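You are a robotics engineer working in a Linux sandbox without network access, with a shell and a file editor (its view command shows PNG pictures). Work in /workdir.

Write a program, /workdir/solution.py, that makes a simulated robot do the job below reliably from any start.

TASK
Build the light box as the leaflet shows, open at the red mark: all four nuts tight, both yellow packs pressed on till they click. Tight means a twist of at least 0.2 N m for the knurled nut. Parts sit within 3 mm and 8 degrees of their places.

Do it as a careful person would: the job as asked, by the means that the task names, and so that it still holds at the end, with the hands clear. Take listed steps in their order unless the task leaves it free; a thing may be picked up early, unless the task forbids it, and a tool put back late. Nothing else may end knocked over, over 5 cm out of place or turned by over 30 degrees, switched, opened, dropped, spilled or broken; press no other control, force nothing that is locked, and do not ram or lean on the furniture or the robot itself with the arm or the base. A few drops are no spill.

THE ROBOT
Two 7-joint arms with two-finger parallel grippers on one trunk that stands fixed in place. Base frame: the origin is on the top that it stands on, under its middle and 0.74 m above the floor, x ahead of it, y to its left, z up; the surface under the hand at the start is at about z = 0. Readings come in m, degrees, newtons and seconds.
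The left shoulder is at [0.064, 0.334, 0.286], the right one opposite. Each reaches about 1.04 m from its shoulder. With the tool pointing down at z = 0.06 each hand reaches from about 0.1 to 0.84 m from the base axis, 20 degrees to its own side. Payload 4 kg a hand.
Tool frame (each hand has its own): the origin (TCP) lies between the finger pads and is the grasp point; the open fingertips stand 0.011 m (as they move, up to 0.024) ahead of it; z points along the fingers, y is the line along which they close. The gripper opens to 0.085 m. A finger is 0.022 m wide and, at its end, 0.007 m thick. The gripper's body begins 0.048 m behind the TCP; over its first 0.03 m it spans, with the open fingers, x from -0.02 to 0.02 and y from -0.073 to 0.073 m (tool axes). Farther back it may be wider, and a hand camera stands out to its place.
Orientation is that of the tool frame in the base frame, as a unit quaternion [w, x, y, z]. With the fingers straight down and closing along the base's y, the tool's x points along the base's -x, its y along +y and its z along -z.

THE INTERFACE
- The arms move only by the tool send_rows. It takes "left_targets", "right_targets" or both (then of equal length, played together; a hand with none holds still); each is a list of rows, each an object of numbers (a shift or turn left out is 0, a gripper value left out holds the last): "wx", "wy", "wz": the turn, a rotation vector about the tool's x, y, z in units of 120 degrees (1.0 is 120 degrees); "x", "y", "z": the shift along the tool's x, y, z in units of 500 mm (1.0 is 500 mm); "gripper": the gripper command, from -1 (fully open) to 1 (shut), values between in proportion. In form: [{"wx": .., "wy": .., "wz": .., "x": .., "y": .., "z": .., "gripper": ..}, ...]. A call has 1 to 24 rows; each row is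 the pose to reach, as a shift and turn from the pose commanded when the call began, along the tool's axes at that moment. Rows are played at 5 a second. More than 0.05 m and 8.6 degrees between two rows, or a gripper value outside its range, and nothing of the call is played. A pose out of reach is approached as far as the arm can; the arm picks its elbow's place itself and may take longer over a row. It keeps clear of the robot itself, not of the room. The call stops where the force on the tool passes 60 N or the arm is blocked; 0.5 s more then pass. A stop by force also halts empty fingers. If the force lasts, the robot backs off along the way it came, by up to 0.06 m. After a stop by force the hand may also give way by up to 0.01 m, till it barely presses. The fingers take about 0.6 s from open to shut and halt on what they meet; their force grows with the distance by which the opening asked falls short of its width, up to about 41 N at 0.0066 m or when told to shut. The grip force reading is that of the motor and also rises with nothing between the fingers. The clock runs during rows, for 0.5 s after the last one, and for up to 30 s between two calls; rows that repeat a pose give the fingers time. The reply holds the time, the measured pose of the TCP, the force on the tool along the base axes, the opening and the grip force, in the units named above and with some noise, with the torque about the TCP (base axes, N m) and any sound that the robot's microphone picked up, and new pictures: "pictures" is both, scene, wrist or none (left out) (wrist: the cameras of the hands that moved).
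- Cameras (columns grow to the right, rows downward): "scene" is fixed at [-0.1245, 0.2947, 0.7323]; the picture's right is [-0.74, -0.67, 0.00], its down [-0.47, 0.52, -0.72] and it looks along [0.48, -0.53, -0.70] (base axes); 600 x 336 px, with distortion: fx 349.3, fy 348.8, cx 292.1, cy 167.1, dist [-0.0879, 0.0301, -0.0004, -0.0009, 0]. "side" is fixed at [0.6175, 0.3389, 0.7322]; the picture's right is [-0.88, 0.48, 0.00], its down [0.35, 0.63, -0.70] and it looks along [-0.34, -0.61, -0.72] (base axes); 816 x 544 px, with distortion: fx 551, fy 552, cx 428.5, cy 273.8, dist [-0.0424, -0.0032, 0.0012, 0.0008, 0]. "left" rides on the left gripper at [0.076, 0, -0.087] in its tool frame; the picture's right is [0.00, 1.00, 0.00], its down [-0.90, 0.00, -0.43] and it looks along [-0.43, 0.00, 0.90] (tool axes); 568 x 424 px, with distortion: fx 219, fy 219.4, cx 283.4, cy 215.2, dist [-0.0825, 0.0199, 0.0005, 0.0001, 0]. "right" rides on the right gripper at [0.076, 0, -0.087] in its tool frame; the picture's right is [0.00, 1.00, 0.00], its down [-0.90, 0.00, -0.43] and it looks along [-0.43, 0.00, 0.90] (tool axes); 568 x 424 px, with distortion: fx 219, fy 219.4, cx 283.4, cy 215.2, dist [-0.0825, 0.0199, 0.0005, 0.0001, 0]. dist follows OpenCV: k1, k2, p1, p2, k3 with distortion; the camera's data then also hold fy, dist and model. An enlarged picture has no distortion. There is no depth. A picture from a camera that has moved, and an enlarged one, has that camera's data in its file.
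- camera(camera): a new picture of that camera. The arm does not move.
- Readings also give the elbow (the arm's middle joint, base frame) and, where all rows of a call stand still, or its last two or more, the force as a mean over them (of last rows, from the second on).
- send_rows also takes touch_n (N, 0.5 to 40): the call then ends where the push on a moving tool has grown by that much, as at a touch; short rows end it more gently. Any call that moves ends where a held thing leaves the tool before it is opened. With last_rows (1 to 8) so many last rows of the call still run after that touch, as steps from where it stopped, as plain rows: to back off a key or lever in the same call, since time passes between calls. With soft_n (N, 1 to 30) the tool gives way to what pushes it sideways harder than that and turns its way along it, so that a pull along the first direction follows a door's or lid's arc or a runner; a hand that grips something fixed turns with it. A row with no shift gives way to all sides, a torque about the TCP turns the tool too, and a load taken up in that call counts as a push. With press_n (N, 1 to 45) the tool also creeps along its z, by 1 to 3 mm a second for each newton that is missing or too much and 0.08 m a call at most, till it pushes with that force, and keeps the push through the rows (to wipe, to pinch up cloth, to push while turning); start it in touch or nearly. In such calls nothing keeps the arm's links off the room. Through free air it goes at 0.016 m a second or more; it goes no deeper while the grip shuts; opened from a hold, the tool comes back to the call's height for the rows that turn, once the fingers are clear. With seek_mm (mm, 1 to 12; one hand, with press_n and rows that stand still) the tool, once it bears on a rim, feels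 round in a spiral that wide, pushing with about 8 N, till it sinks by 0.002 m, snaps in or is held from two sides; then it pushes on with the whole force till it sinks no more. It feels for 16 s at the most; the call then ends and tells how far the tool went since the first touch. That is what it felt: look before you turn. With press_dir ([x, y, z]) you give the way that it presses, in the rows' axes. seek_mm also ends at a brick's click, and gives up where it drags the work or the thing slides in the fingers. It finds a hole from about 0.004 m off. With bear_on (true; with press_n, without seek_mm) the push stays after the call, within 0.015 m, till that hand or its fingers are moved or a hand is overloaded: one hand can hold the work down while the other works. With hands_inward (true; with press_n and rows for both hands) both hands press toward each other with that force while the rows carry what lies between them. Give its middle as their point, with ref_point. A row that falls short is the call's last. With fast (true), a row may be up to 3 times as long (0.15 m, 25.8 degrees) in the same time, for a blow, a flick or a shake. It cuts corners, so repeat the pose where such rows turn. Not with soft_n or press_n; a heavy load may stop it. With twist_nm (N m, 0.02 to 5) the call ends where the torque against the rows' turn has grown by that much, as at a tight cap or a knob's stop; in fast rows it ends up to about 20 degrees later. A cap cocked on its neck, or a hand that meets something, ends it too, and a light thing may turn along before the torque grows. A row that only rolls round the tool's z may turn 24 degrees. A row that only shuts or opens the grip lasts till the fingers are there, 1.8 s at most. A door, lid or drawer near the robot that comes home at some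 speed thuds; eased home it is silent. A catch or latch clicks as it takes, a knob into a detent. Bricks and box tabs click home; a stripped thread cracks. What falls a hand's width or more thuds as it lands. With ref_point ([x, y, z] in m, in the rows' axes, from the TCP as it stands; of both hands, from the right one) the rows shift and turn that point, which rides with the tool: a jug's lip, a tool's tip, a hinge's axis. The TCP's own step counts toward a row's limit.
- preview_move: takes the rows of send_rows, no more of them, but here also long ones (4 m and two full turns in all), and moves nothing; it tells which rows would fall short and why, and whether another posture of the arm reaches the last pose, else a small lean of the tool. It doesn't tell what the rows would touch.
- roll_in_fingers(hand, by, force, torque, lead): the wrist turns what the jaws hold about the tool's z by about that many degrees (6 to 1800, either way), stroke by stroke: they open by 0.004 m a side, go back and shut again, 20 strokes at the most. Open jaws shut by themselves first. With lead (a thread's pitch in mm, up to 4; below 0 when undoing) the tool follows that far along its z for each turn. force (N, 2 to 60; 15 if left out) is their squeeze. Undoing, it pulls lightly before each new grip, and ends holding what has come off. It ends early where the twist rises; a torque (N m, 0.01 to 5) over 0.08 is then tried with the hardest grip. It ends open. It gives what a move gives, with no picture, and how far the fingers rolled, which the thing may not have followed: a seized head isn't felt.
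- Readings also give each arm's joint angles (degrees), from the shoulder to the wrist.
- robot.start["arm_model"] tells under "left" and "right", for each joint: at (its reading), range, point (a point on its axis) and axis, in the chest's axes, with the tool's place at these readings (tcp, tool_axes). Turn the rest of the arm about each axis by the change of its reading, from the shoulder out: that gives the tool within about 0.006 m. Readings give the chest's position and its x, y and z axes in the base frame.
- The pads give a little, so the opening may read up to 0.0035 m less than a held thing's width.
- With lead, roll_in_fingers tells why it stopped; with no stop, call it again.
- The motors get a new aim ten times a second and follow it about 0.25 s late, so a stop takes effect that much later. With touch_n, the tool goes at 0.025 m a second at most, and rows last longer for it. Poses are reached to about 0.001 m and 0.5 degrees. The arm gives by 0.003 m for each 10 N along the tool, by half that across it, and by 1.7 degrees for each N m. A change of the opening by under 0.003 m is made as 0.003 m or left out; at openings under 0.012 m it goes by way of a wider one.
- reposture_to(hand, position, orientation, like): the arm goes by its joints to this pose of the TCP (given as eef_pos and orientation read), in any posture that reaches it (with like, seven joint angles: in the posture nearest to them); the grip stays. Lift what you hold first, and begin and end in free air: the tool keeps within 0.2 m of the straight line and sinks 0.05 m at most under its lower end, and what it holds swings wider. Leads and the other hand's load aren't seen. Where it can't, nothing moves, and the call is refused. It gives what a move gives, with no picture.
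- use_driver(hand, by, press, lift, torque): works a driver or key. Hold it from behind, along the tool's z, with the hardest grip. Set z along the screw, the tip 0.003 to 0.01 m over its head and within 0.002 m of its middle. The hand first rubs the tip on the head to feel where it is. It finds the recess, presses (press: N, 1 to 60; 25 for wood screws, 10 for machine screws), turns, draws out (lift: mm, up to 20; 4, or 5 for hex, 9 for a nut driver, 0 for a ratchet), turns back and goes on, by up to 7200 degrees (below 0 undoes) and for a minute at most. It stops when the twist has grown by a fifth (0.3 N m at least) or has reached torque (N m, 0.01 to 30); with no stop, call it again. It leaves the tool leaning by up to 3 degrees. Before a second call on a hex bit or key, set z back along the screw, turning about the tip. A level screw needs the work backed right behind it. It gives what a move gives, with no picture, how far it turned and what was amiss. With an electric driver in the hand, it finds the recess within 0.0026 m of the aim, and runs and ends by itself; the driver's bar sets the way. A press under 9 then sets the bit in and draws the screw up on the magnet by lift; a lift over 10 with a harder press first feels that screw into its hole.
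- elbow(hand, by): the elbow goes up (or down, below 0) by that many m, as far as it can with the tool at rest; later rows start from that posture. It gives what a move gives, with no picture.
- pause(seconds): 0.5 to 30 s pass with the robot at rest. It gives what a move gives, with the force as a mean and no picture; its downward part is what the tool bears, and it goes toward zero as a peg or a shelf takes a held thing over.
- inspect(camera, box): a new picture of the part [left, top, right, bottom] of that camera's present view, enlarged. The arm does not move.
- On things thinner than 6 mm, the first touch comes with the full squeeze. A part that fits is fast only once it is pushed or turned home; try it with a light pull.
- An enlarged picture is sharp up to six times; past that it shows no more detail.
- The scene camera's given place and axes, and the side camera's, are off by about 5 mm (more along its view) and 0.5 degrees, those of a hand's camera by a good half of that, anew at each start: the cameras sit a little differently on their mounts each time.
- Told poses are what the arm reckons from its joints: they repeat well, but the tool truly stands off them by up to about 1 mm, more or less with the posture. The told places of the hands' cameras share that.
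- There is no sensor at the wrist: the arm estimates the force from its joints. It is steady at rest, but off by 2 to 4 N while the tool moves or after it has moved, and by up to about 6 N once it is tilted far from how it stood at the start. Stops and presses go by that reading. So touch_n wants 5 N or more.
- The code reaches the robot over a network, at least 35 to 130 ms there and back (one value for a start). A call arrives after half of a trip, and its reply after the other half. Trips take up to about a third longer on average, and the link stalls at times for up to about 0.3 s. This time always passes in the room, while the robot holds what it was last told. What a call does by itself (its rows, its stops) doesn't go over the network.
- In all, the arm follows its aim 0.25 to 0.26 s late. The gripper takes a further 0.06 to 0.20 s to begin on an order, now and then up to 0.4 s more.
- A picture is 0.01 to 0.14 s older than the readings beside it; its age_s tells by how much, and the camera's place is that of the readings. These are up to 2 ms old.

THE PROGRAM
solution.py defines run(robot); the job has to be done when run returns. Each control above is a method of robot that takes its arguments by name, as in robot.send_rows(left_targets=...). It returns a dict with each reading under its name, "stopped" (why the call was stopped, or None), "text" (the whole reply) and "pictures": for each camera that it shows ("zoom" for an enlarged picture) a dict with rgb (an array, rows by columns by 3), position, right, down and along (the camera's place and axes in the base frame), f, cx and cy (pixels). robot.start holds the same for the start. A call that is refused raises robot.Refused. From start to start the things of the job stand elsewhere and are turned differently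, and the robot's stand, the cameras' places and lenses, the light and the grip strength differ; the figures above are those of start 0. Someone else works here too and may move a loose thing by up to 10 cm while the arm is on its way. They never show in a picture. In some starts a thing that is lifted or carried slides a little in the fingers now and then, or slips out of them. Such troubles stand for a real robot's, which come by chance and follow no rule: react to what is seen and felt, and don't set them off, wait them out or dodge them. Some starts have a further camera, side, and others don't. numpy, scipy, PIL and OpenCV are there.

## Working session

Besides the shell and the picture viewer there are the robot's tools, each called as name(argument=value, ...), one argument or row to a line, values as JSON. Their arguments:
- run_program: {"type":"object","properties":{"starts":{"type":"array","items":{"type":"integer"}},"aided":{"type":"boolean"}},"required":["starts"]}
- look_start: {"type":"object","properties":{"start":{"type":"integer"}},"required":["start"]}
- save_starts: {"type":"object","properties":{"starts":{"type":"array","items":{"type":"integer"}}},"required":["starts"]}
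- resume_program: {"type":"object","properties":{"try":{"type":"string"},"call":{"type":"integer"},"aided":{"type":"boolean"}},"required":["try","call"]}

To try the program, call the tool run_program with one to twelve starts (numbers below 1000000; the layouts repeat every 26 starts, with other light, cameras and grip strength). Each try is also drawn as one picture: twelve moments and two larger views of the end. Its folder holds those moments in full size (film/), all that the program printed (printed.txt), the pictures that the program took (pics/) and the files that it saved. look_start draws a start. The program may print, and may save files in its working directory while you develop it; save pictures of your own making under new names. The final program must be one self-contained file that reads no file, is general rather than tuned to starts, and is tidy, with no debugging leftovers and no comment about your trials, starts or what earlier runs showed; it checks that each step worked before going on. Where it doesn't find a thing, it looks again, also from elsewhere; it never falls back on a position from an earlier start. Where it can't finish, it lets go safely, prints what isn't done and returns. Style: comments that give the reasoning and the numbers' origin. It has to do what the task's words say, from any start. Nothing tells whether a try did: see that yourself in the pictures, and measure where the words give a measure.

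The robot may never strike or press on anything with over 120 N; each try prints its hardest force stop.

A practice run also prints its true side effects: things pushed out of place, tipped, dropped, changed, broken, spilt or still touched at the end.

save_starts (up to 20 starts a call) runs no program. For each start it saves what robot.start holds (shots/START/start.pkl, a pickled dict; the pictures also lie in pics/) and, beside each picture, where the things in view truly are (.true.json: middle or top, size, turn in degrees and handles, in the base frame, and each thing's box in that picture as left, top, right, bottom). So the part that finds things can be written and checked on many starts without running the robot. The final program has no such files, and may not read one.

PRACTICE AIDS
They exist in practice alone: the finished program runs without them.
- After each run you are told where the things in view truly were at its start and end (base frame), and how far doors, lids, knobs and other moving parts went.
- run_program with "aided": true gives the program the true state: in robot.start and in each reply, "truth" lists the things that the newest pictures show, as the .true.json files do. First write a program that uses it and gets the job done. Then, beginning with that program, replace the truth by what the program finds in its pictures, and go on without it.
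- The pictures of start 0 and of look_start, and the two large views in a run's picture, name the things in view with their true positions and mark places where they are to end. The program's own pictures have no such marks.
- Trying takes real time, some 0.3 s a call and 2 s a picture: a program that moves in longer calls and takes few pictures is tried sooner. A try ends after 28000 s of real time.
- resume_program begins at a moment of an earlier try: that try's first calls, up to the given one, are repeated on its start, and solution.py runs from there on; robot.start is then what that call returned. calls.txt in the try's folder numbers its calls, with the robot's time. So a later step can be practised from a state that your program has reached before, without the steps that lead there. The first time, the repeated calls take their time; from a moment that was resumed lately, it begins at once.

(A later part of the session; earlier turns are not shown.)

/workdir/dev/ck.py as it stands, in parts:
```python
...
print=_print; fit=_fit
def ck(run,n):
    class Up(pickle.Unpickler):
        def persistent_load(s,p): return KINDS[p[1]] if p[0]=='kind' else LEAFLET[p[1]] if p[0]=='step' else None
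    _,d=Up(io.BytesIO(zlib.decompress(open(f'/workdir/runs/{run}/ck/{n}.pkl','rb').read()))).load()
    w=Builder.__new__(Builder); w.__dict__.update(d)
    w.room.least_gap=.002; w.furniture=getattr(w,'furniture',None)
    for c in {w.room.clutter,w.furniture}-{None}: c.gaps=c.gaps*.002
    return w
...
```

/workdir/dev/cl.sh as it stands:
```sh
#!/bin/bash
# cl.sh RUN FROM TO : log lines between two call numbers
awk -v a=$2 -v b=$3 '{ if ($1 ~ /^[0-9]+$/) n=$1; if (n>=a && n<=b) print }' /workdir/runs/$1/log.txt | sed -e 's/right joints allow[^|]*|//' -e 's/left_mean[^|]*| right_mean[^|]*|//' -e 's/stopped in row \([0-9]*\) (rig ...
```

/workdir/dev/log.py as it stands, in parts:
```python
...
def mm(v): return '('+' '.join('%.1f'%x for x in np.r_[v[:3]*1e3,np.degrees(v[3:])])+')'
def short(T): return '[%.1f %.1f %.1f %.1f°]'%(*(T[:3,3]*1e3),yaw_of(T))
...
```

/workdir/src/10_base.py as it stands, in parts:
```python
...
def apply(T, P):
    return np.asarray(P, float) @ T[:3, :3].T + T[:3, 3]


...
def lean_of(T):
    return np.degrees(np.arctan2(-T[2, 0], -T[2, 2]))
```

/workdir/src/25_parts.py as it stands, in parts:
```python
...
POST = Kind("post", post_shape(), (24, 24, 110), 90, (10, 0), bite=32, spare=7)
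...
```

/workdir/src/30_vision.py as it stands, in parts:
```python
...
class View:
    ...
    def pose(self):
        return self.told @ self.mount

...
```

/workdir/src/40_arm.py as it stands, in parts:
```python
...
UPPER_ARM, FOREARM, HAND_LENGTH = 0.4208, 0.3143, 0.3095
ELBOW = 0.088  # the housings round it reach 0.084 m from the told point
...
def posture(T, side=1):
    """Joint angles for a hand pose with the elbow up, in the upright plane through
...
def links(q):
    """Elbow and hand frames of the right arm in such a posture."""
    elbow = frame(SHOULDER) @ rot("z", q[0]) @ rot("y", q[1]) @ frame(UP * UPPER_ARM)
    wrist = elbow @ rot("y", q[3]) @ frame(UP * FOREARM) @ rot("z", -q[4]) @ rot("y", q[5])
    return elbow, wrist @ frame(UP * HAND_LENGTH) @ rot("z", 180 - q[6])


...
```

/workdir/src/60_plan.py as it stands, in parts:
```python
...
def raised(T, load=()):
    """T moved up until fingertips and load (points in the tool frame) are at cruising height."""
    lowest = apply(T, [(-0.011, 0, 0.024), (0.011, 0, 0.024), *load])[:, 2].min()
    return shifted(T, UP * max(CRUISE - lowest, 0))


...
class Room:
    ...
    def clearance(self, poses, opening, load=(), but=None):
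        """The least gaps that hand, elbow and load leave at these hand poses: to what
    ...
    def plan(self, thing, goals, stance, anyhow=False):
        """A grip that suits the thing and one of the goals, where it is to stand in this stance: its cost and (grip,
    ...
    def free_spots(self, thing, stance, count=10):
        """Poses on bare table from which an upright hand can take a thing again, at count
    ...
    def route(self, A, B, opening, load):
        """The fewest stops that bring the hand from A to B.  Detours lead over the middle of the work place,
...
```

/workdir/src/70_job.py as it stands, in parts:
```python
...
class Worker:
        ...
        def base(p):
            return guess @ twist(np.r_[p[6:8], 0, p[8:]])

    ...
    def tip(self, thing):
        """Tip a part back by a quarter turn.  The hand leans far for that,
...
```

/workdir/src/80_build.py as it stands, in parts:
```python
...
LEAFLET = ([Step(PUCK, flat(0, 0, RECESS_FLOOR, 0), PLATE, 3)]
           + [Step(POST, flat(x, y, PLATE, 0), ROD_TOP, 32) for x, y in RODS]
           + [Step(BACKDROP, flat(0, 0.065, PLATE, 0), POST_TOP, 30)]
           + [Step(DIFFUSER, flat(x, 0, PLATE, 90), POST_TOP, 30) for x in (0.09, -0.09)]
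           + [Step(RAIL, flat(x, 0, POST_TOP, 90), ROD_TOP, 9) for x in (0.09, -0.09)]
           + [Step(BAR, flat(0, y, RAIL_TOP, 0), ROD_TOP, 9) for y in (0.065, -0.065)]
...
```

```bash
cd /workdir; grep -c "ELBOW\|leant\|blocked" runs/040_*/log.txt | tr '\n' ' '; echo; grep -h "hardest" runs/040_*/log.txt | sed 's/.*!! hardest/hardest/' | cut -c1-120 | sort | uniq -c | sort -rn | head; echo == 4; grep -v "^   exam.* q 0\.[0-3]" runs/040_start4/ev.txt | cut -c1-140 | head -40; echo == 23; grep -v "^   exam.* q 0\.[0-3]" runs/040_start23/ev.txt | cut -c1-140
```

```text
runs/040_start0/log.txt:24 runs/040_start10/log.txt:17 runs/040_start12/log.txt:16 runs/040_start15/log.txt:18 runs/040_start16/log.txt:15 runs/040_start2/log.txt:17 runs/040_start21/log.txt:23 runs/040_start22/log.txt:20 runs/040_start23/log.txt:23 runs/040_start4/log.txt:4 runs/040_start6/log.txt:17 runs/040_start8/log.txt:16 
== 4
88 post: INJECTED rise (379.6 -527.7 97.9)
   odd grooved post tilt 90 [0.3, -0.563, 0.012]
   exam 30 post/1 q 0.88 (300.2 -563.8 13.1) tilt 0 TRUE-EST (-0.2 0.8 -1.1) tilt 90
   exam 37 post q 0.86 (251.3 -579.5 54.5) tilt 0 TRUE-EST (-0.3 0.5 0.5) tilt 180
542 nut: INJECTED box (298.6 -391.1 196.1)
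   odd grooved post tilt 180 [0.298, -0.389, 0.069]
   odd knurled nut tilt 90 [0.449, -0.471, 0.023]
   exam 161 nut q 0.90 (287.0 -592.4 8.6) tilt 1 
   exam 166 nut/1 q 0.69 (448.9 -472.5 23.3) tilt 3 TRUE-EST (0.1 1.5 -0.3) tilt 90
   exam 173 nut q 0.80 (392.0 -591.1 8.9) tilt 1 TRUE-EST (0.0 1.1 -0.9) tilt 0
711 nut: INJECTED rise (55.0 -476.7 190.2)
   odd grooved post tilt 180 [0.298, -0.389, 0.069]
   odd knurled nut tilt 90 [-0.222, 0.728, -0.727]
756 nut: no nut is in sight that the hand can get at
   odd grooved post tilt 180 [0.298, -0.389, 0.069]
   odd knurled nut tilt 90 [-0.222, 0.728, -0.727]
   exam 273 nut/1 q 0.43 (348.8 -461.2 162.4) tilt 18 
809 nut: no nut is in sight that the hand can get at
   odd grooved post tilt 180 [0.298, -0.389, 0.069]
   odd knurled nut tilt 90 [-0.222, 0.728, -0.727]
861 nut: no nut is in sight that the hand can get at
   odd grooved post tilt 180 [0.298, -0.389, 0.069]
   odd knurled nut tilt 90 [-0.222, 0.728, -0.727]
913 nut: no nut is in sight that the hand can get at
   odd grooved post tilt 180 [0.298, -0.389, 0.069]
   odd knurled nut tilt 90 [-0.222, 0.728, -0.727]
966 nut: no nut is in sight that the hand can get at
   odd grooved post tilt 180 [0.298, -0.389, 0.069]
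   odd knurled nut tilt 90 [-0.222, 0.728, -0.727]
1005 nut: no nut is in sight that the hand can get at
   odd grooved post tilt 180 [0.298, -0.389, 0.069]
   odd knurled nut tilt 90 [-0.222, 0.728, -0.727]
1057 nut: no nut is in sight that the hand can get at
   odd grooved post tilt 180 [0.298, -0.389, 0.069]
   odd knurled nut tilt 90 [-0.222, 0.728, -0.727]
   exam 462 nut/1 q 0.41 (355.4 -458.1 164.3) tilt 14 
1109 nut: no nut is in sight that the hand can get at
   odd grooved post tilt 180 [0.298, -0.389, 0.069]
   odd knurled nut tilt 90 [-0.222, 0.728, -0.727]
   exam 508 nut/1 q 0.50 (598.0 -398.5 13.3) tilt 9 
== 23
48 puck: the puck isn't seen in its place
   exam 18 puck q 0.61 (413.7 -14.8 20.5) tilt 4 TRUE-EST (1.3 -0.2 -0.5) tilt 0
86 post: INJECTED swing (439.9 -113.9 196.6)
   odd grooved post tilt 90 [0.383, -0.18, 0.012]
   exam 41 post/1 q 0.86 (382.0 -179.6 11.9) tilt 1 TRUE-EST (1.0 -0.4 0.1) tilt 90
   exam 57 post q 0.83 (340.0 -348.9 55.0) tilt 1 TRUE-EST (1.0 -1.1 0.0) tilt 180
310 diffuser: the diffuser isn't where it was
   odd grooved post tilt 180 [0.358, -0.11, 0.069]
   exam 105 diffuser q 0.73 (426.9 227.2 59.9) tilt 3 TRUE-EST (0.1 -0.2 -0.9) tilt 3
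   exam 110 diffuser q 0.77 (533.7 -148.7 60.3) tilt 0 
   exam 115 diffuser q 0.74 (392.8 231.3 59.8) tilt 5 TRUE-EST (0.2 -0.3 -0.8) tilt 5
342 diffuser: the hand can't get at the diffuser
   odd grooved post tilt 180 [0.358, -0.11, 0.069]
357 diffuser: the hand can't get at the diffuser
   odd grooved post tilt 180 [0.358, -0.11, 0.069]
536 nut: INJECTED rise (282.1 -165.2 55.9)
   odd grooved post tilt 180 [0.357, -0.11, 0.069]
   odd knurled nut tilt 90 [0.282, -0.124, 0.013]
   exam 172 nut/1 q 0.59 (281.9 -123.7 15.0) tilt 2 TRUE-EST (0.1 -0.3 -2.0) tilt 90
570 nut: the part slipped out of the jaws
   odd grooved post tilt 180 [0.357, -0.11, 0.069]
   odd knurled nut tilt 180 [0.437, -0.392, 0.008]
   exam 186 nut/2 q 0.68 (436.3 -390.4 8.3) tilt 4 TRUE-EST (0.7 -1.6 -0.3) tilt 180
   exam 193 nut/1 q 0.64 (157.1 41.8 12.1) tilt 0 TRUE-EST (-0.1 -0.8 0.9) tilt 90
   exam 201 nut q 0.66 (350.9 -239.2 8.1) tilt 2 TRUE-EST (0.1 -0.8 -0.1) tilt 0
703 nut: the part slipped out of the jaws
   odd grooved post tilt 180 [0.357, -0.11, 0.069]
   exam 222 nut q 0.78 (229.8 -150.5 8.4) tilt 1 
867 pack: no pack is in sight that the hand can get at
   odd grooved post tilt 180 [0.357, -0.11, 0.069]
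   exam 267 pack q 0.66 (330.6 -183.2 10.1) tilt 0 
904 pack: INJECTED rise (318.8 -182.5 104.8)
   odd grooved post tilt 180 [0.357, -0.11, 0.069]
   exam 281 pack q 0.61 (325.8 -189.4 14.1) tilt 6 
1010 pack: the pack isn't where it was
   odd grooved post tilt 180 [0.357, -0.11, 0.069]
   exam 307 pack q 0.63 (469.0 -369.7 13.8) tilt 8 
1060 pack: the jaws didn't close on the pack
   odd grooved post tilt 180 [0.357, -0.11, 0.069]
   exam 320 pack q 0.61 (472.4 -369.4 14.3) tilt 4 
1132 pack: the part slipped out of the jaws
   odd grooved post tilt 180 [0.357, -0.11, 0.069]
   exam 337 pack q 0.84 (356.6 -157.3 12.3) tilt 2 
1268 pack: the pack didn't click
   odd grooved post tilt 180 [0.357, -0.11, 0.069]
1398 pack: the pack didn't click
   odd grooved post tilt 180 [0.357, -0.11, 0.069]
1519 pack: the jaws didn't close on the pack
   odd grooved post tilt 180 [0.357, -0.109, 0.069]
   exam 397 pack q 0.77 (309.1 -289.8 10.0) tilt 1 
1572 the light box is built
```

```bash
cd /workdir && grep -h "ELBOW\|leant\|blocked" runs/040_*/log.txt | awk '{print $2}' | sort | uniq -c; grep "ELBOW\|leant\|blocked" runs/040_*/log.txt | grep -v " roll " | cut -c1-260 | head -12; grep -h "ELBOW\|leant\|blocked" runs/040_start0/log.txt | grep roll | head -2 | cut -c1-420
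```

```text
      5 repo
    157 roll
     48 send
runs/040_start0/log.txt:189 repo 0  t 401.1 p 272.4 -547.4 227.9 F [0.6, 0.0, -3.2] w 23.9 40.7 stopped (right hand): the arm was blocked (forearm on something outside); the commanded po the right forearm leant on something, up to 31 N !! stops so far: 1
runs/040_start0/log.txt:190 send 1  t 401.9 p 273.3 -547.4 231.5 F [0.0, 0.2, -2.8] w 23.9 40.9  the right forearm leant on something, up to 14 N
runs/040_start0/log.txt:191 repo 0  t 402.9 p 268.9 -556.0 222.8 F [0.1, 0.1, -2.1] w 23.9 40.8  the right forearm leant on something, up to 7 N
runs/040_start0/log.txt:223 repo 0  t 467.4 p 279.7 -545.3 226.7 F [-1.4, -0.2, -2.3] w 23.9 41.3 stopped (right hand): the arm was blocked (forearm on something outside); the commanded po the right forearm leant on something, up to 38 N !! stops so far: 2
runs/040_start0/log.txt:224 send 1  t 468.1 p 279.1 -545.5 234.4 F [-1.4, -0.1, -2.7] w 23.9 40.4  the right forearm leant on something, up to 7 N
runs/040_start0/log.txt:225 repo 0  t 469.2 p 268.1 -556.5 222.6 F [-0.3, -1.3, -4.0] w 23.9 40.9  the right forearm leant on something, up to 6 N
runs/040_start0/log.txt:604 send 3  t 1553.2 p 366.7 -125.0 219.7 F [0.2, -1.2, -0.9] w 38.9 0.2   ELBOW 186 [89.9, 30.7, 82.2, 109.7, -32.6, 68.6, -162.2]
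runs/040_start0/log.txt:605 send 1 grip 0.11 t 1555.8 p 366.8 -125.1 219.3 F [0.0, -1.3, -1.0] w 38.9 0.1   ELBOW 187 [89.7, 30.8, 82.1, 109.7, -32.7, 68.6, -162.2]
runs/040_start0/log.txt:750 send 3  t 2467.5 p 496.5 -133.4 219.3 F [-1.1, 0.2, -1.4] w 38.9 0.1   ELBOW 100 [51.5, 32.0, 44.2, 87.7, -23.1, 70.4, -46.2]
runs/040_start0/log.txt:751 send 1 grip -0.46 t 2468.8 p 496.7 -133.2 219.0 F [-1.4, -0.2, -1.5] w 61.9 0.1   ELBOW 99 [51.4, 32.1, 44.1, 87.6, -23.1, 70.5, -46.3]
runs/040_start10/log.txt:637 send 4  t 1982.0 p 485.9 -108.6 219.3 F [-3.1, 0.2, -2.0] w 38.9 0.1   ELBOW 67 [47.8, 29.3, 31.9, 87.9, -16.3, 67.5, -40.1]
runs/040_start10/log.txt:638 send 1 grip 0.11 t 1983.2 p 485.7 -108.7 218.4 F [-2.8, 0.3, -2.3] w 38.9 0.0   ELBOW 67 [47.8, 29.4, 31.9, 87.8, -16.3, 67.5, -40.1]
599 roll 0 by=720 lead=1.0 torque=0.38 force=25 t 1405.2 p 366.5 -125.1 178.0 F [-0.5, 0.2, 0.2] w 38.9 0.1  fingers rolled: 720.0 | strokes: 5 ELBOW 134 [79.2, 26.2, 63.1, 113.7, -28.3, 57.0, -149.2] [0.1, 0.07, -0.25] -149.2
600 roll 0 by=720 lead=1.0 torque=0.38 force=25 t 1466.4 p 366.4 -125.5 176.4 F [-0.1, -1.0, -1.0] w 38.9 0.0  fingers rolled: 720.0 | strokes: 5 ELBOW 135 [80.0, 26.3, 63.7, 114.2, -28.4, 56.2, -149.4] [0.27, 0.2, -0.33] -149.4
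```

```bash
cd /workdir && dev/cl.sh 040_start23 40 50 170 | tail -8; dev/cl.sh 040_start23 300 312 170 | tail -12;  python - <<'E'
import cv2,numpy as np
ims=[cv2.imread(f'runs/040_start23/fits/{n:03d}.jpg') for n in (15,16,18,102,103,105,110,111,112)]
ims=[cv2.resize(i,(426,318)) for i in ims]
cv2.imwrite('/tmp/v.png',np.vstack([np.hstack(ims[i:i+3]) for i in (0,3,6)]))
E
```

```text
45 send 1 grip -0.51 t 113.5 p 413.9 -14.2 39.0 F [1.3, -0.1, 0.1] w 64.3 0.1  
46 send 3  t 114.7 p 413.6 -14.4 68.8 F [1.3, -0.2, -1.2] w 64.3 0.0  
47 send 11  t 117.5 p 413.5 -14.3 219.2 F [1.6, 0.1, 0.2] w 64.3 0.2  
  FIT 10 spot pic 48 q 0.91 n 66 (-0.3 0.0 2.5 0.0 0.0 0.0)
SPOT build puck colour 0.06 TRUE-EST (1.3 -0.7 0.0) tilt 0
PRINT puck: the puck isn't seen in its place
49 repo 0  t 118.8 p 413.5 -14.6 218.5 F [2.0, -0.1, 0.2] w 64.3 0.1  
50 repo 0  t 121.0 p 429.6 -279.3 350.2 F [1.3, -1.6, 0.3] w 64.3 0.0  
SPOT build backdrop colour 0.13 TRUE-EST (2.3 -0.5 0.0) tilt 0
CHECKPOINT 305 STEP 6 diffuser
  PLAN diffuser (419.3 229.7 58.9) cost 6.1
  PLAN diffuser (379.2 234.4 58.9) cost 6.1
TAKE diffuser [381.6 234.2 5.0 82.7°] lean -0 at (0.0 0.0 92.0) turn 0 0
306 send 1 grip 0.46 t 686.5 p 477.1 9.3 219.8 F [2.0, -1.0, -1.2] w 22.8 0.0  
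307 repo 0  t 689.5 p 326.8 240.7 218.6 F [1.3, -0.7, -0.2] w 22.8 0.1  
309 repo 0  t 691.3 p 436.6 227.2 218.7 F [1.9, 0.6, -1.6] w 22.8 0.2  
  FIT 96 measure pic 308 q 0.40 n 178 (-1.3 -8.6 -0.0 1.0 0.0 -0.0)
PRINT diffuser: the diffuser isn't where it was
311 repo 0  t 692.4 p 436.2 227.3 218.8 F [2.2, 0.7, -1.4] w 22.8 0.1  
312 repo 0  t 695.8 p 457.0 -270.1 350.0 F [1.8, -0.5, -1.4] w 22.8 0.0  
```

View /tmp/v.png

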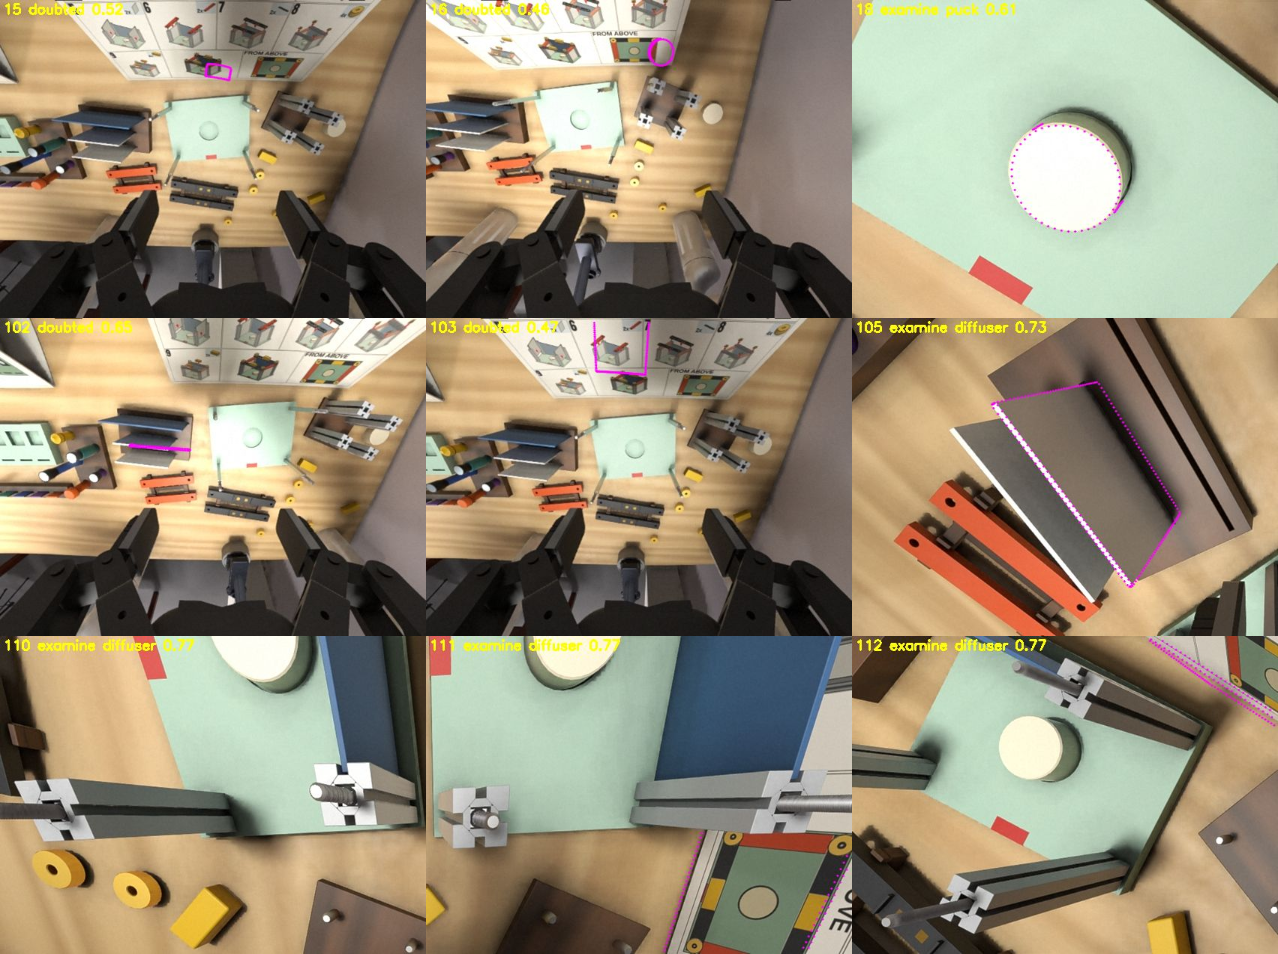

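```bash
cd /workdir && export OMP_NUM_THREADS=1 && grep "leant\|blocked" runs/040_*/log.txt | cut -d: -f1 | uniq -c; dev/cl.sh 040_start0 178 200 150 | grep -v "FIT\|PLAN" | tail -24; grep SURVEY runs/040_start0/log.txt | cut -c1-60; ls runs/040_start0/ck | sort -n | tr '\n' ' '; sed -n 187,193p runs/040_start0/calls.txt | cut -c1-300
```

```text
      6 runs/040_start0/log.txt
178 send 1 grip 0.25 t 380.9 p 258.1 -553.1 220.6 F [-0.4, -0.4, -0.6] w 32.4 0.0  
179 repo 0  t 383.0 p 265.7 -554.5 220.1 F [-0.5, 0.1, -3.1] w 32.4 0.1  
181 send 1  t 384.0 p 268.0 -555.5 220.1 F [1.1, -0.2, -1.3] w 32.4 0.0  
182 send 8 touch_n=12 t 390.3 p 268.0 -555.8 79.2 F [-0.3, 1.9, -0.6] w 32.4 0.0  
184 send 3 touch_n=8 t 392.0 p 268.1 -555.4 54.0 F [0.5, -0.2, -0.5] w 32.4 0.1  
185 send 7 touch_n=8 t 394.0 p 268.5 -555.4 27.8 F [1.2, 1.0, -2.3] w 32.4 0.1  
186 send 1 grip 1.00 t 395.0 p 268.5 -555.4 27.8 F [1.8, 0.8, -0.9] w 23.9 41.1  
187 send 4  t 396.4 p 267.9 -555.2 57.7 F [-0.5, 0.8, -3.7] w 23.9 41.3  
188 send 12  t 399.4 p 268.5 -555.3 222.7 F [-0.4, 1.1, -3.2] w 23.9 40.5  
189 repo 0  t 401.1 p 272.4 -547.4 227.9 F [0.6, 0.0, -3.2] w 23.9 40.7 stopped (right hand): the arm was blocked (forearm on something outside); the 
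PRINT post: the arm was stopped on its way
190 send 1  t 401.9 p 273.3 -547.4 231.5 F [0.0, 0.2, -2.8] w 23.9 40.9  the right forearm leant on something, up to 14 N
191 repo 0  t 402.9 p 268.9 -556.0 222.8 F [0.1, 0.1, -2.1] w 23.9 40.8  the right forearm leant on something, up to 7 N
192 send 9 touch_n=12 t 410.1 p 268.3 -555.4 59.2 F [0.1, 0.1, -1.9] w 23.9 41.1  
193 send 19 touch_n=6 t 414.4 p 268.2 -555.7 27.8 F [0.5, 1.3, -0.4] w 23.9 40.3 TOUCH 19 
194 send 1 grip 0.25 t 415.9 p 268.2 -555.7 27.7 F [0.4, 1.2, -0.6] w 32.4 0.1  
195 send 4  t 417.2 p 268.0 -555.5 58.1 F [-0.4, 0.4, -0.9] w 32.4 0.0  
196 send 11  t 420.0 p 268.3 -555.5 220.2 F [-0.8, 1.4, -1.3] w 32.4 0.1  
197 repo 0  t 421.2 p 268.6 -555.3 220.1 F [-0.6, 1.2, -1.1] w 32.4 0.1  
198 repo 0  t 422.8 p 458.0 -521.6 350.6 F [-1.2, -0.2, -0.1] w 32.4 0.1  
200 repo 0  t 425.5 p 457.5 -251.5 350.1 F [1.0, -1.8, -0.3] w 32.4 0.0  
SURVEY base [426.9 -219.5 0.0 -93.5°] wall -0.648 mount (-1.
SURVEY base [427.3 -219.4 0.0 -93.6°] wall -0.648 mount (-1.
SURVEY base [427.2 -219.5 0.0 -93.6°] wall -0.648 mount (-1.
SURVEY base [427.2 -219.4 0.0 -93.6°] wall -0.648 mount (-1.
SURVEY base [427.3 -219.4 0.0 -93.6°] wall -0.648 mount (-1.
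SURVEY base [427.4 -219.6 0.0 -93.6°] wall -0.648 mount (-1.
SURVEY base [427.5 -219.4 0.0 -93.6°] wall -0.648 mount (-1.
SURVEY base [427.1 -219.4 0.0 -93.5°] wall -0.648 mount (-1.
SURVEY base [427.1 -220.0 0.0 -93.4°] wall -0.648 mount (-1.
24.pkl 47.pkl 72.pkl 97.pkl 122.pkl 139.pkl 159.pkl 210.pkl 244.pkl 294.pkl 315.pkl 342.pkl 394.pkl 421.pkl 443.pkl 471.pkl 495.pkl 519.pkl 543.pkl 567.pkl 604.pkl 619.pkl 639.pkl 676.pkl 713.pkl 750.pkl 782.pkl 797.pkl 817.pkl 187 396.4 s send_rows
188 399.4 s send_rows
189 401.1 s reposture_to
190 401.9 s send_rows
191 402.9 s reposture_to
192 410.1 s send_rows
193 414.4 s send_rows
```

```bash
cd /workdir && export OMP_NUM_THREADS=1 && dev/cl.sh 040_start0 158 260 150 | grep "TAKE\|RELAY\|PRINT" ; cat > /tmp/t.py <<'E'
exec(open('/workdir/dev/ck.py').read())
say=lambda *a:None
w=ck('040_start0',210); room=w.room
t=[t for t in room.loose if t.kind is POST.stances[1]][0]
cost,(g,src_,tgt)=room.plan(t,room.free_spots(t,POST),POST,True)
print(cost,short(src_),short(tgt))
room.loose.remove(t)
A=raised(src_@g.shut,g.load); B=raised(tgt@t.kind.tip@g.shut,g.load)
r=room.route(A,B,.024,g.load); print(len(r), room.wall)
for S,T in zip([A]+r,r):
    a,b=posture(S),posture(T); print(a.round(),b.round())
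    for s in np.linspace(0,1,11):
        e,h=links(a+(b-a)*s); print(round(s,1),mm(e[:3,3]),'wrist',mm(apply(h,[0,0,-HAND_LENGTH])),mm(h[:3,3]),np.round(room.clearance([h],.024,g.load),3))
E
python /tmp/t.py
```

```text
RELAY post/1 post 14 False
TAKE post/1 [536.5 -2.1 0.0 85.3°] lean 12 at (28.3 0.0 28.2) turn 0 -30
RELAY post/1 post/1 30 True
TAKE post/1 [230.0 -550.0 0.0 -7.3°] lean 42 at (35.6 0.0 27.6) turn 0 0
PRINT post: the arm was stopped on its way
TAKE post/1 [232.8 -550.8 0.0 -7.2°] lean 42 at (35.6 0.0 27.6) turn 0 0
PRINT post: the arm was stopped on its way
TAKE post/1 [232.8 -551.6 -0.0 -7.7°] lean -36 at (34.4 -0.0 28.3) turn 180 180
7.321504195903566 [232.8 -550.8 0.0 -7.2°] [350.0 -530.0 0.0 -124.6°]
1 -0.6479999999999999
[-31.  33.   0.  93.  16.  93.  19.] [   0.   24.    0.  101.   38.   88. -137.]
0.0 (256.8 -450.0 638.1) wrist (473.5 -582.0 452.7) (268.2 -555.4 222.7) [0.02 0.02]
0.1 (258.1 -436.2 641.8) wrist (482.2 -556.3 457.1) (274.5 -553.2 227.7) [0.02 0.02]
0.2 (258.4 -422.6 645.4) wrist (489.3 -530.4 461.4) (281.5 -551.0 233.0) [0.03 0.02]
0.3 (257.7 -409.3 648.9) wrist (494.7 -504.4 465.7) (289.1 -548.6 238.6) [0.03 0.03]
0.4 (256.2 -396.4 652.3) wrist (498.6 -478.4 469.8) (297.4 -545.9 244.5) [0.03 0.03]
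0.5 (253.8 -383.9 655.6) wrist (500.9 -452.5 473.9) (306.3 -542.7 250.7) [0.04 0.04]
0.6 (250.6 -371.8 658.8) wrist (501.6 -426.8 477.9) (315.9 -539.1 257.2) [0.04 0.04]
0.7 (246.6 -360.2 662.0) wrist (500.7 -401.4 481.7) (326.0 -534.8 263.9) [0.06 0.06]
0.8 (241.8 -349.2 665.0) wrist (498.4 -376.4 485.5) (336.5 -529.7 270.9) [0.08 0.07]
0.9 (236.4 -338.8 667.9) wrist (494.6 -351.8 489.2) (347.5 -523.9 278.1) [0.09 0.09]
1.0 (230.4 -329.1 670.7) wrist (489.5 -327.8 492.7) (358.9 -517.1 285.6) [0.1 0.1]
```

```bash
cd /workdir && export OMP_NUM_THREADS=1 && cat > dev/t_wrist.py <<'E'
exec(open('/workdir/dev/ck.py').read())
say=lambda *a:None
hb=hand_balls
def big(o):
    b=hb(o); b[b[:,2]<-.3,3]=.076; return b
for run in sys.argv[1:]:
    w=ck(run,min(int(x[:-4]) for x in os.listdir('runs/'+run+'/ck'))); room=w.room; out=[]
    for t in list(room.loose):
        if t.pose[1,3]-room.wall>.13: continue
        step=[s for s in LEAFLET if s.kind is t.kind][0]; r=[]
        for f in(hb,big):
            hand_balls=f; c,p=room.plan(t,[room.base@step.place],t.kind); r.append('%.1f/%s'%(c,p and '%.0f'%lean_of(p[0].shut)))
        if r[0]!=r[1]: out.append('%s %.0f %s>%s'%(t.kind.name,(t.pose[1,3]-room.wall)*1e3,*r))
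    print(run,*out,sep=' | ',flush=True)
E
A=$(ls runs | grep "^036_"); B=$(ls runs | grep "^037_"); (timeout 550 python dev/t_wrist.py $A > /tmp/a.txt 2>&1 & timeout 550 python dev/t_wrist.py $B > /tmp/b.txt 2>&1; wait); cat /tmp/a.txt /tmp/b.txt
python - <<'E'
import cv2,numpy as np
ims=[cv2.imread(f'runs/040_start23/fits/{n:03d}.jpg') for n in (267,268,269,281,282,283,307,308,309)]
ims=[cv2.resize(i,(426,318)) for i in ims]
cv2.imwrite('/tmp/v.png',np.vstack([np.hstack(ims[i:i+3]) for i in (0,3,6)]))
E
```

```text
036_start0
036_start1
036_start10
036_start11 | pack 93 1.9/-0>2.2/-0
036_start2 | puck 72 5.1/-0>5.3/12
036_start3 | pack 128 6.2/42>12.7/42
036_start4
036_start5
036_start6 | pack 86 4.4/6>5.0/6
036_start7 | pack 90 0.8/-0>1.1/-0
036_start8
036_start9
037_start12
037_start13
037_start15
037_start16
037_start17
037_start18
037_start19
037_start20 | pack 89 1.4/-0>2.0/6
037_start21
037_start22
037_start23
037_start25
```

View /tmp/v.png

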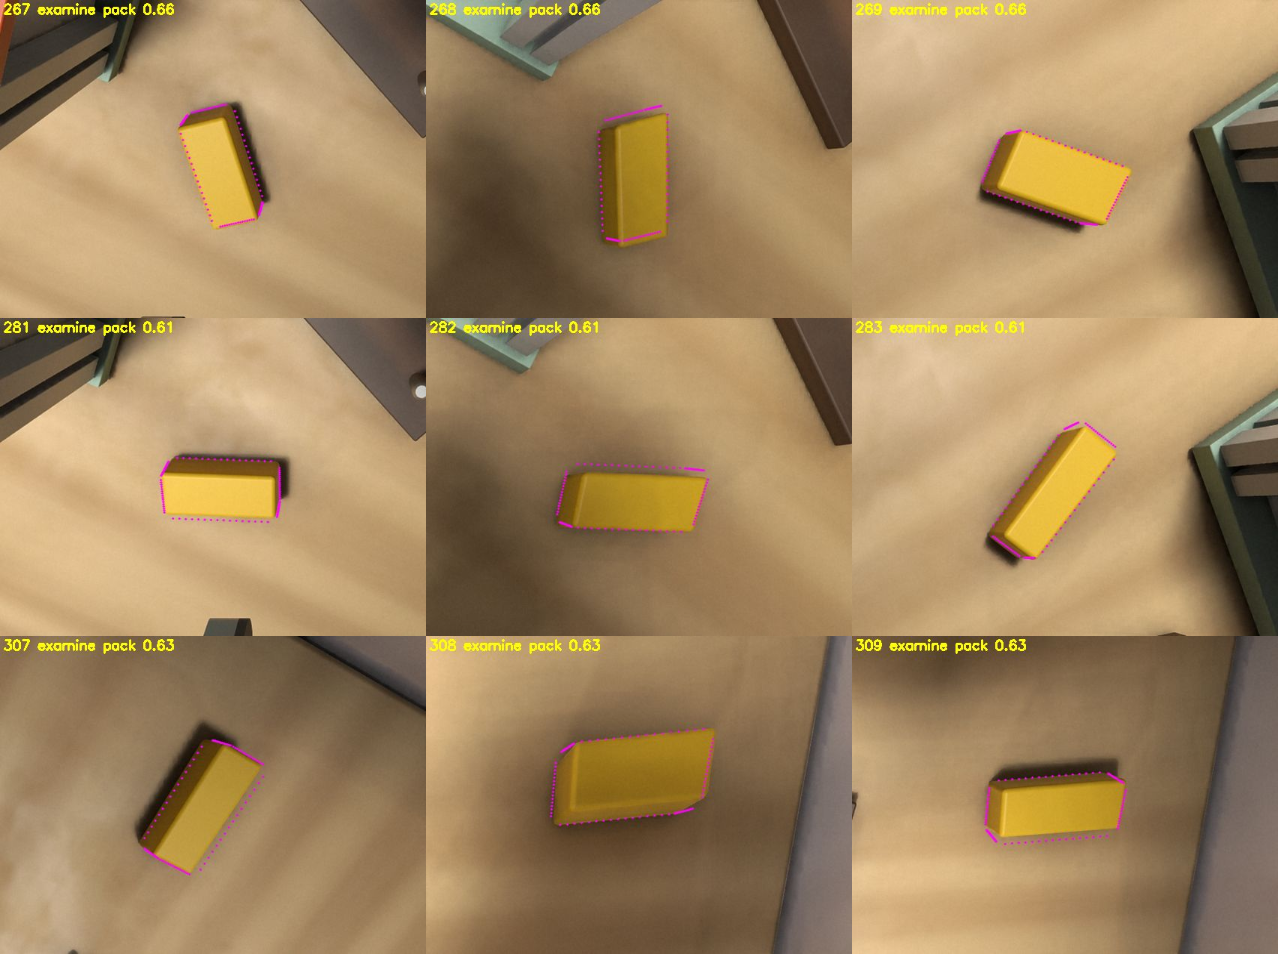

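```bash
cd /workdir && for s in runs/040_*; do grep -m1 SURVEY $s/log.txt | sed 's/.*wall/wall/' | cut -c1-50; done | paste -sd' ' ; dev/cl.sh 040_start23 930 1530 130 | grep "TAKE\|RELAY\|PRINT\|grip 1.00\|EXAMINED\|LOWER\|measure" | sed 's/ t [0-9.]* p / /; s/F \[.*\]//' | cut -c1-110
```

```text
wall -0.648 mount (-1.0 -0.5 1.9 0.0 0.0 0.0) post wall -0.450 mount (-2.8 3.8 -2.2 0.0 -0.0 -0.0) po wall -0.744 mount (0.0 2.2 1.8 -0.1 0.2 0.1) post[ wall -0.444 mount (-2.8 1.8 -0.9 -0.2 0.2 0.1) pos wall -0.444 mount (-2.2 0.6 -7.9 -0.1 0.2 0.2) pos wall -0.642 mount (1.3 2.3 -1.3 -0.1 -0.0 -0.1) po wall -0.594 mount (-1.6 3.7 -7.4 -0.3 0.0 0.0) pos wall -0.444 mount (-0.2 -1.0 1.6 0.2 -0.2 -0.1) po wall -0.444 mount (-3.7 -0.2 4.7 0.1 -0.3 -0.1) po wall -0.696 mount (-3.0 2.2 1.8 0.2 0.1 0.1) post[ wall -0.546 mount (-5.8 3.2 -4.5 -0.2 0.1 0.1) pos wall -0.444 mount (-2.2 -1.0 -3.7 0.1 -0.1 0.0) po
933 send 1 grip 1.00 324.0 -191.2 28.3  w 49.9 49.8  
LOWER pack True (0.3 -0.0 0.1)
LOWER pack True (0.5 0.4 5.1)
RELAY pack/3 pack/2 14 False
TAKE pack/3 [325.3 -190.6 0.0 -64.0°] lean -0 at (-0.0 0.0 30.5) turn 90 90
  FIT 296 measure pic 990 q 0.84 n 96 (-0.4 -1.2 0.0 0.0 0.0 -0.0)
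  FIT 297 measure pic 993 q 0.90 n 96 (0.6 0.5 0.0 0.0 -0.0 -0.0)
996 send 1 grip 1.00 324.6 -191.3 30.8  w 49.9 49.7  
RELAY pack/3 pack/3 30 True
TAKE pack/3 [430.0 -340.0 0.0 -91.5°] lean 42 at (0.0 8.7 32.4) turn 90 90
  FIT 298 measure pic 1007 q 0.93 n 96 (-0.7 0.4 0.0 0.0 0.0 -0.5)
  FIT 299 measure pic 1010 q 0.17 n 96 (-0.1 3.4 0.0 0.0 0.0 1.1)
PRINT pack: the pack isn't where it was
EXAMINED pack q 0.68 (469.4 -369.7 10.0) tilt 0
TAKE pack [469.4 -369.7 0.0 88.9°] lean 6 at (1.7 0.0 31.0) turn 0 0
  FIT 312 measure pic 1035 q 0.58 n 96 (-1.0 -2.7 0.0 0.0 0.0 -0.4)
  FIT 313 measure pic 1038 q 0.53 n 96 (-0.4 -0.1 0.0 0.0 0.0 -0.3)
1041 send 1 grip 1.00 472.0 -368.7 31.0  w 19.9 49.8  
TAKE pack/2 [471.8 -371.1 0.0 88.0°] lean -30 at (0.0 6.5 33.2) turn -90 -105
  FIT 314 measure pic 1053 q 0.97 n 64 (0.6 -0.5 0.0 0.0 0.0 -0.3)
  FIT 315 measure pic 1056 q 0.97 n 64 (-1.0 0.0 -0.0 -0.0 0.0 -0.2)
1059 send 1 grip 1.00 466.5 -369.6 34.0  w 53.3 50.3   ELBOW 175 [35.4, 47.3, 48.7, 143.2, 38.4, -36
PRINT pack: the jaws didn't close on the pack
EXAMINED pack q 0.58 (471.4 -369.4 10.0) tilt 0
TAKE pack [471.4 -369.4 0.0 86.3°] lean 6 at (1.7 0.0 31.0) turn 0 0
  FIT 325 measure pic 1086 q 0.62 n 96 (-1.5 -3.2 0.0 0.0 0.0 4.0)
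  FIT 326 measure pic 1089 q 0.60 n 96 (-1.9 1.9 0.0 0.0 0.0 -0.8)
1092 send 1 grip 1.00 472.5 -371.3 31.0  w 19.9 49.6  
RELAY pack/2 pack 14 False
TAKE pack/2 [472.5 -373.1 0.0 89.7°] lean 6 at (1.7 0.0 34.6) turn -0 -0
  FIT 327 measure pic 1103 q 0.98 n 96 (2.3 -1.0 0.0 -0.0 0.0 -0.0)
  FIT 328 measure pic 1106 q 0.95 n 96 (-0.7 0.2 0.0 0.0 -0.0 -0.3)
1109 send 1 grip 1.00 472.7 -369.8 34.5  w 19.9 49.7  
RELAY pack/2 pack/2 30 True
TAKE pack/2 [310.0 -220.0 0.0 23.7°] lean 30 at (-0.0 6.5 33.2) turn 90 90
  FIT 329 measure pic 1120 q 0.86 n 96 (0.5 0.0 0.0 0.0 0.0 -0.2)
  FIT 330 measure pic 1123 q 0.97 n 96 (-0.3 -0.9 0.0 0.0 0.0 -0.1)
1126 send 1 grip 1.00 308.1 -214.3 33.7  w 49.9 49.8  
PRINT pack: the part slipped out of the jaws
EXAMINED pack q 0.84 (356.6 -157.3 12.3) tilt 2
TAKE pack [356.5 -157.0 2.3 -173.1°] lean 18 at (-0.0 4.0 29.3) turn 90 90
  FIT 342 measure pic 1156 q 0.82 n 96 (1.5 -1.3 0.0 0.0 0.0 0.2)
  FIT 343 measure pic 1159 q 0.90 n 96 (-0.4 -0.5 0.0 -0.0 -0.0 -0.3)
1162 send 1 grip 1.00 356.0 -160.1 31.8  w 49.9 49.9  
LOWER pack True (0.0 0.2 1.8)
LOWER pack True (-0.2 0.1 -0.2)
TAKE pack/3 [355.2 -155.4 2.3 -173.3°] lean 30 at (-0.0 6.5 33.2) turn 90 90
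  FIT 352 measure pic 1219 q 0.77 n 96 (0.6 1.2 0.0 -0.0 0.0 -0.1)
  FIT 353 measure pic 1222 q 0.82 n 96 (-1.2 -2.2 0.0 -0.0 -0.0 -0.1)
1225 send 1 grip 1.00 356.8 -161.4 35.7  w 49.9 49.7  
RELAY pack/2 pack/2 14 True
RELAY pack/2 pack 14 False
TAKE pack/2 [480.0 -330.0 0.0 180.0°] lean -6 at (-0.0 -1.4 31.5) turn 90 90
  FIT 354 measure pic 1236 q 0.81 n 96 (-0.1 1.6 0.0 0.0 0.0 -0.1)
  FIT 355 measure pic 1239 q 0.79 n 96 (0.4 0.3 0.0 0.0 0.0 -0.3)
1242 send 1 grip 1.00 479.7 -330.3 31.5  w 49.9 49.1  
RELAY pack/2 pack/2 30 True
TAKE pack/2 [390.0 -330.0 0.0 -90.0°] lean 42 at (0.0 8.7 32.4) turn 90 90
  FIT 356 measure pic 1253 q 0.91 n 96 (-0.1 0.9 0.0 0.0 0.0 -0.3)
  FIT 357 measure pic 1256 q 0.82 n 96 (-0.3 -0.1 0.0 0.0 0.0 -0.7)
1259 send 1 grip 1.00 399.6 -330.0 32.4  w 49.9 49.5  
RELAY pack pack 45 True
PRINT pack: the pack didn't click
TAKE pack [200.0 120.0 0.0 -17.3°] lean -0 at (-0.0 0.0 27.0) turn 90 90
  FIT 358 measure pic 1287 q 0.81 n 96 (-0.4 -3.1 0.0 0.0 0.0 -0.4)
  FIT 359 measure pic 1290 q 0.89 n 96 (-0.1 0.3 0.0 0.0 0.0 0.2)
1293 send 1 grip 1.00 198.4 117.9 27.2  w 49.9 49.7  
LOWER pack True (0.4 0.4 1.4)
LOWER pack True (-0.3 0.0 1.0)
TAKE pack/3 [198.4 117.6 0.0 162.8°] lean -36 at (0.0 7.6 32.9) turn -90 -90
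  FIT 368 measure pic 1350 q 0.79 n 64 (0.7 -2.1 -0.0 0.0 -0.0 0.2)
  FIT 369 measure pic 1353 q 0.70 n 64 (-0.7 0.2 0.0 -0.0 -0.0 -0.5)
1356 send 1 grip 1.00 196.1 112.6 32.8  w 49.9 49.6  
RELAY pack/2 pack/2 14 True
RELAY pack/2 pack 14 False
TAKE pack/2 [170.0 -100.0 0.0 154.4°] lean -0 at (0.0 -0.0 30.5) turn -90 -90
  FIT 370 measure pic 1367 q 0.88 n 96 (0.4 -1.7 0.0 0.0 0.0 -0.4)
  FIT 371 measure pic 1370 q 0.68 n 96 (-0.5 -0.3 0.0 0.0 0.0 -0.0)
1373 send 1 grip 1.00 170.8 -97.9 30.7  w 49.9 50.1  
RELAY pack/2 pack/2 30 True
TAKE pack/2 [340.0 -290.0 0.0 8.1°] lean -24 at (0.0 5.3 33.1) turn -90 -90
  FIT 372 measure pic 1384 q 0.94 n 64 (0.4 2.9 0.0 0.0 0.0 0.2)
  FIT 373 measure pic 1387 q 0.76 n 82 (-0.7 -0.9 0.0 0.0 0.0 -0.0)
1390 send 1 grip 1.00 338.6 -282.7 33.7  w 49.9 49.2  
RELAY pack pack 45 True
PRINT pack: the pack didn't click
TAKE pack [310.0 -310.0 0.0 -85.4°] lean -0 at (-0.0 0.0 27.0) turn 90 90
  FIT 374 measure pic 1415 q 0.82 n 96 (-0.5 1.8 0.0 0.0 0.0 -0.4)
  FIT 375 measure pic 1418 q 0.94 n 96 (0.6 0.3 0.0 0.0 0.0 0.2)
1421 send 1 grip 1.00 312.1 -309.6 26.8  w 49.9 49.8  
LOWER pack True (0.4 0.5 4.7)
LOWER pack True (-0.2 0.2 1.0)
TAKE pack/3 [312.0 -309.6 0.0 -85.5°] lean 42 at (0.0 8.7 32.4) turn 90 90
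  FIT 384 measure pic 1478 q 0.83 n 96 (0.0 -1.1 0.0 0.0 0.0 0.1)
  FIT 385 measure pic 1481 q 0.66 n 96 (-0.3 0.1 0.0 -0.0 0.0 0.0)
1484 send 1 grip 1.00 319.9 -308.5 32.7  w 49.9 49.6  
RELAY pack/2 pack/2 14 True
RELAY pack/2 pack 14 False
TAKE pack/2 [430.0 -350.0 0.0 176.9°] lean -0 at (-0.0 -0.0 33.6) turn 180 180
  FIT 386 measure pic 1495 q 0.73 n 81 (-1.0 -2.5 0.0 0.0 0.0 -3.3)
  FIT 387 measure pic 1498 q 0.85 n 96 (-0.6 -0.2 0.0 0.0 0.0 1.9)
1501 send 1 grip 1.00 431.6 -347.1 33.3  w 22.1 49.9  
RELAY pack/2 pack/2 30 True
TAKE pack/2 [310.0 -290.0 0.0 -170.9°] lean 12 at (-0.0 2.7 32.3) turn 90 105
  FIT 388 measure pic 1512 q 0.92 n 96 (0.7 -0.4 0.0 0.0 0.0 0.1)
  FIT 389 measure pic 1515 q 0.65 n 96 (0.3 0.9 0.0 0.0 0.0 0.0)
1518 send 1 grip 1.00 310.5 -292.5 32.5  w 54.0 49.6  
PRINT pack: the jaws didn't close on the pack
```

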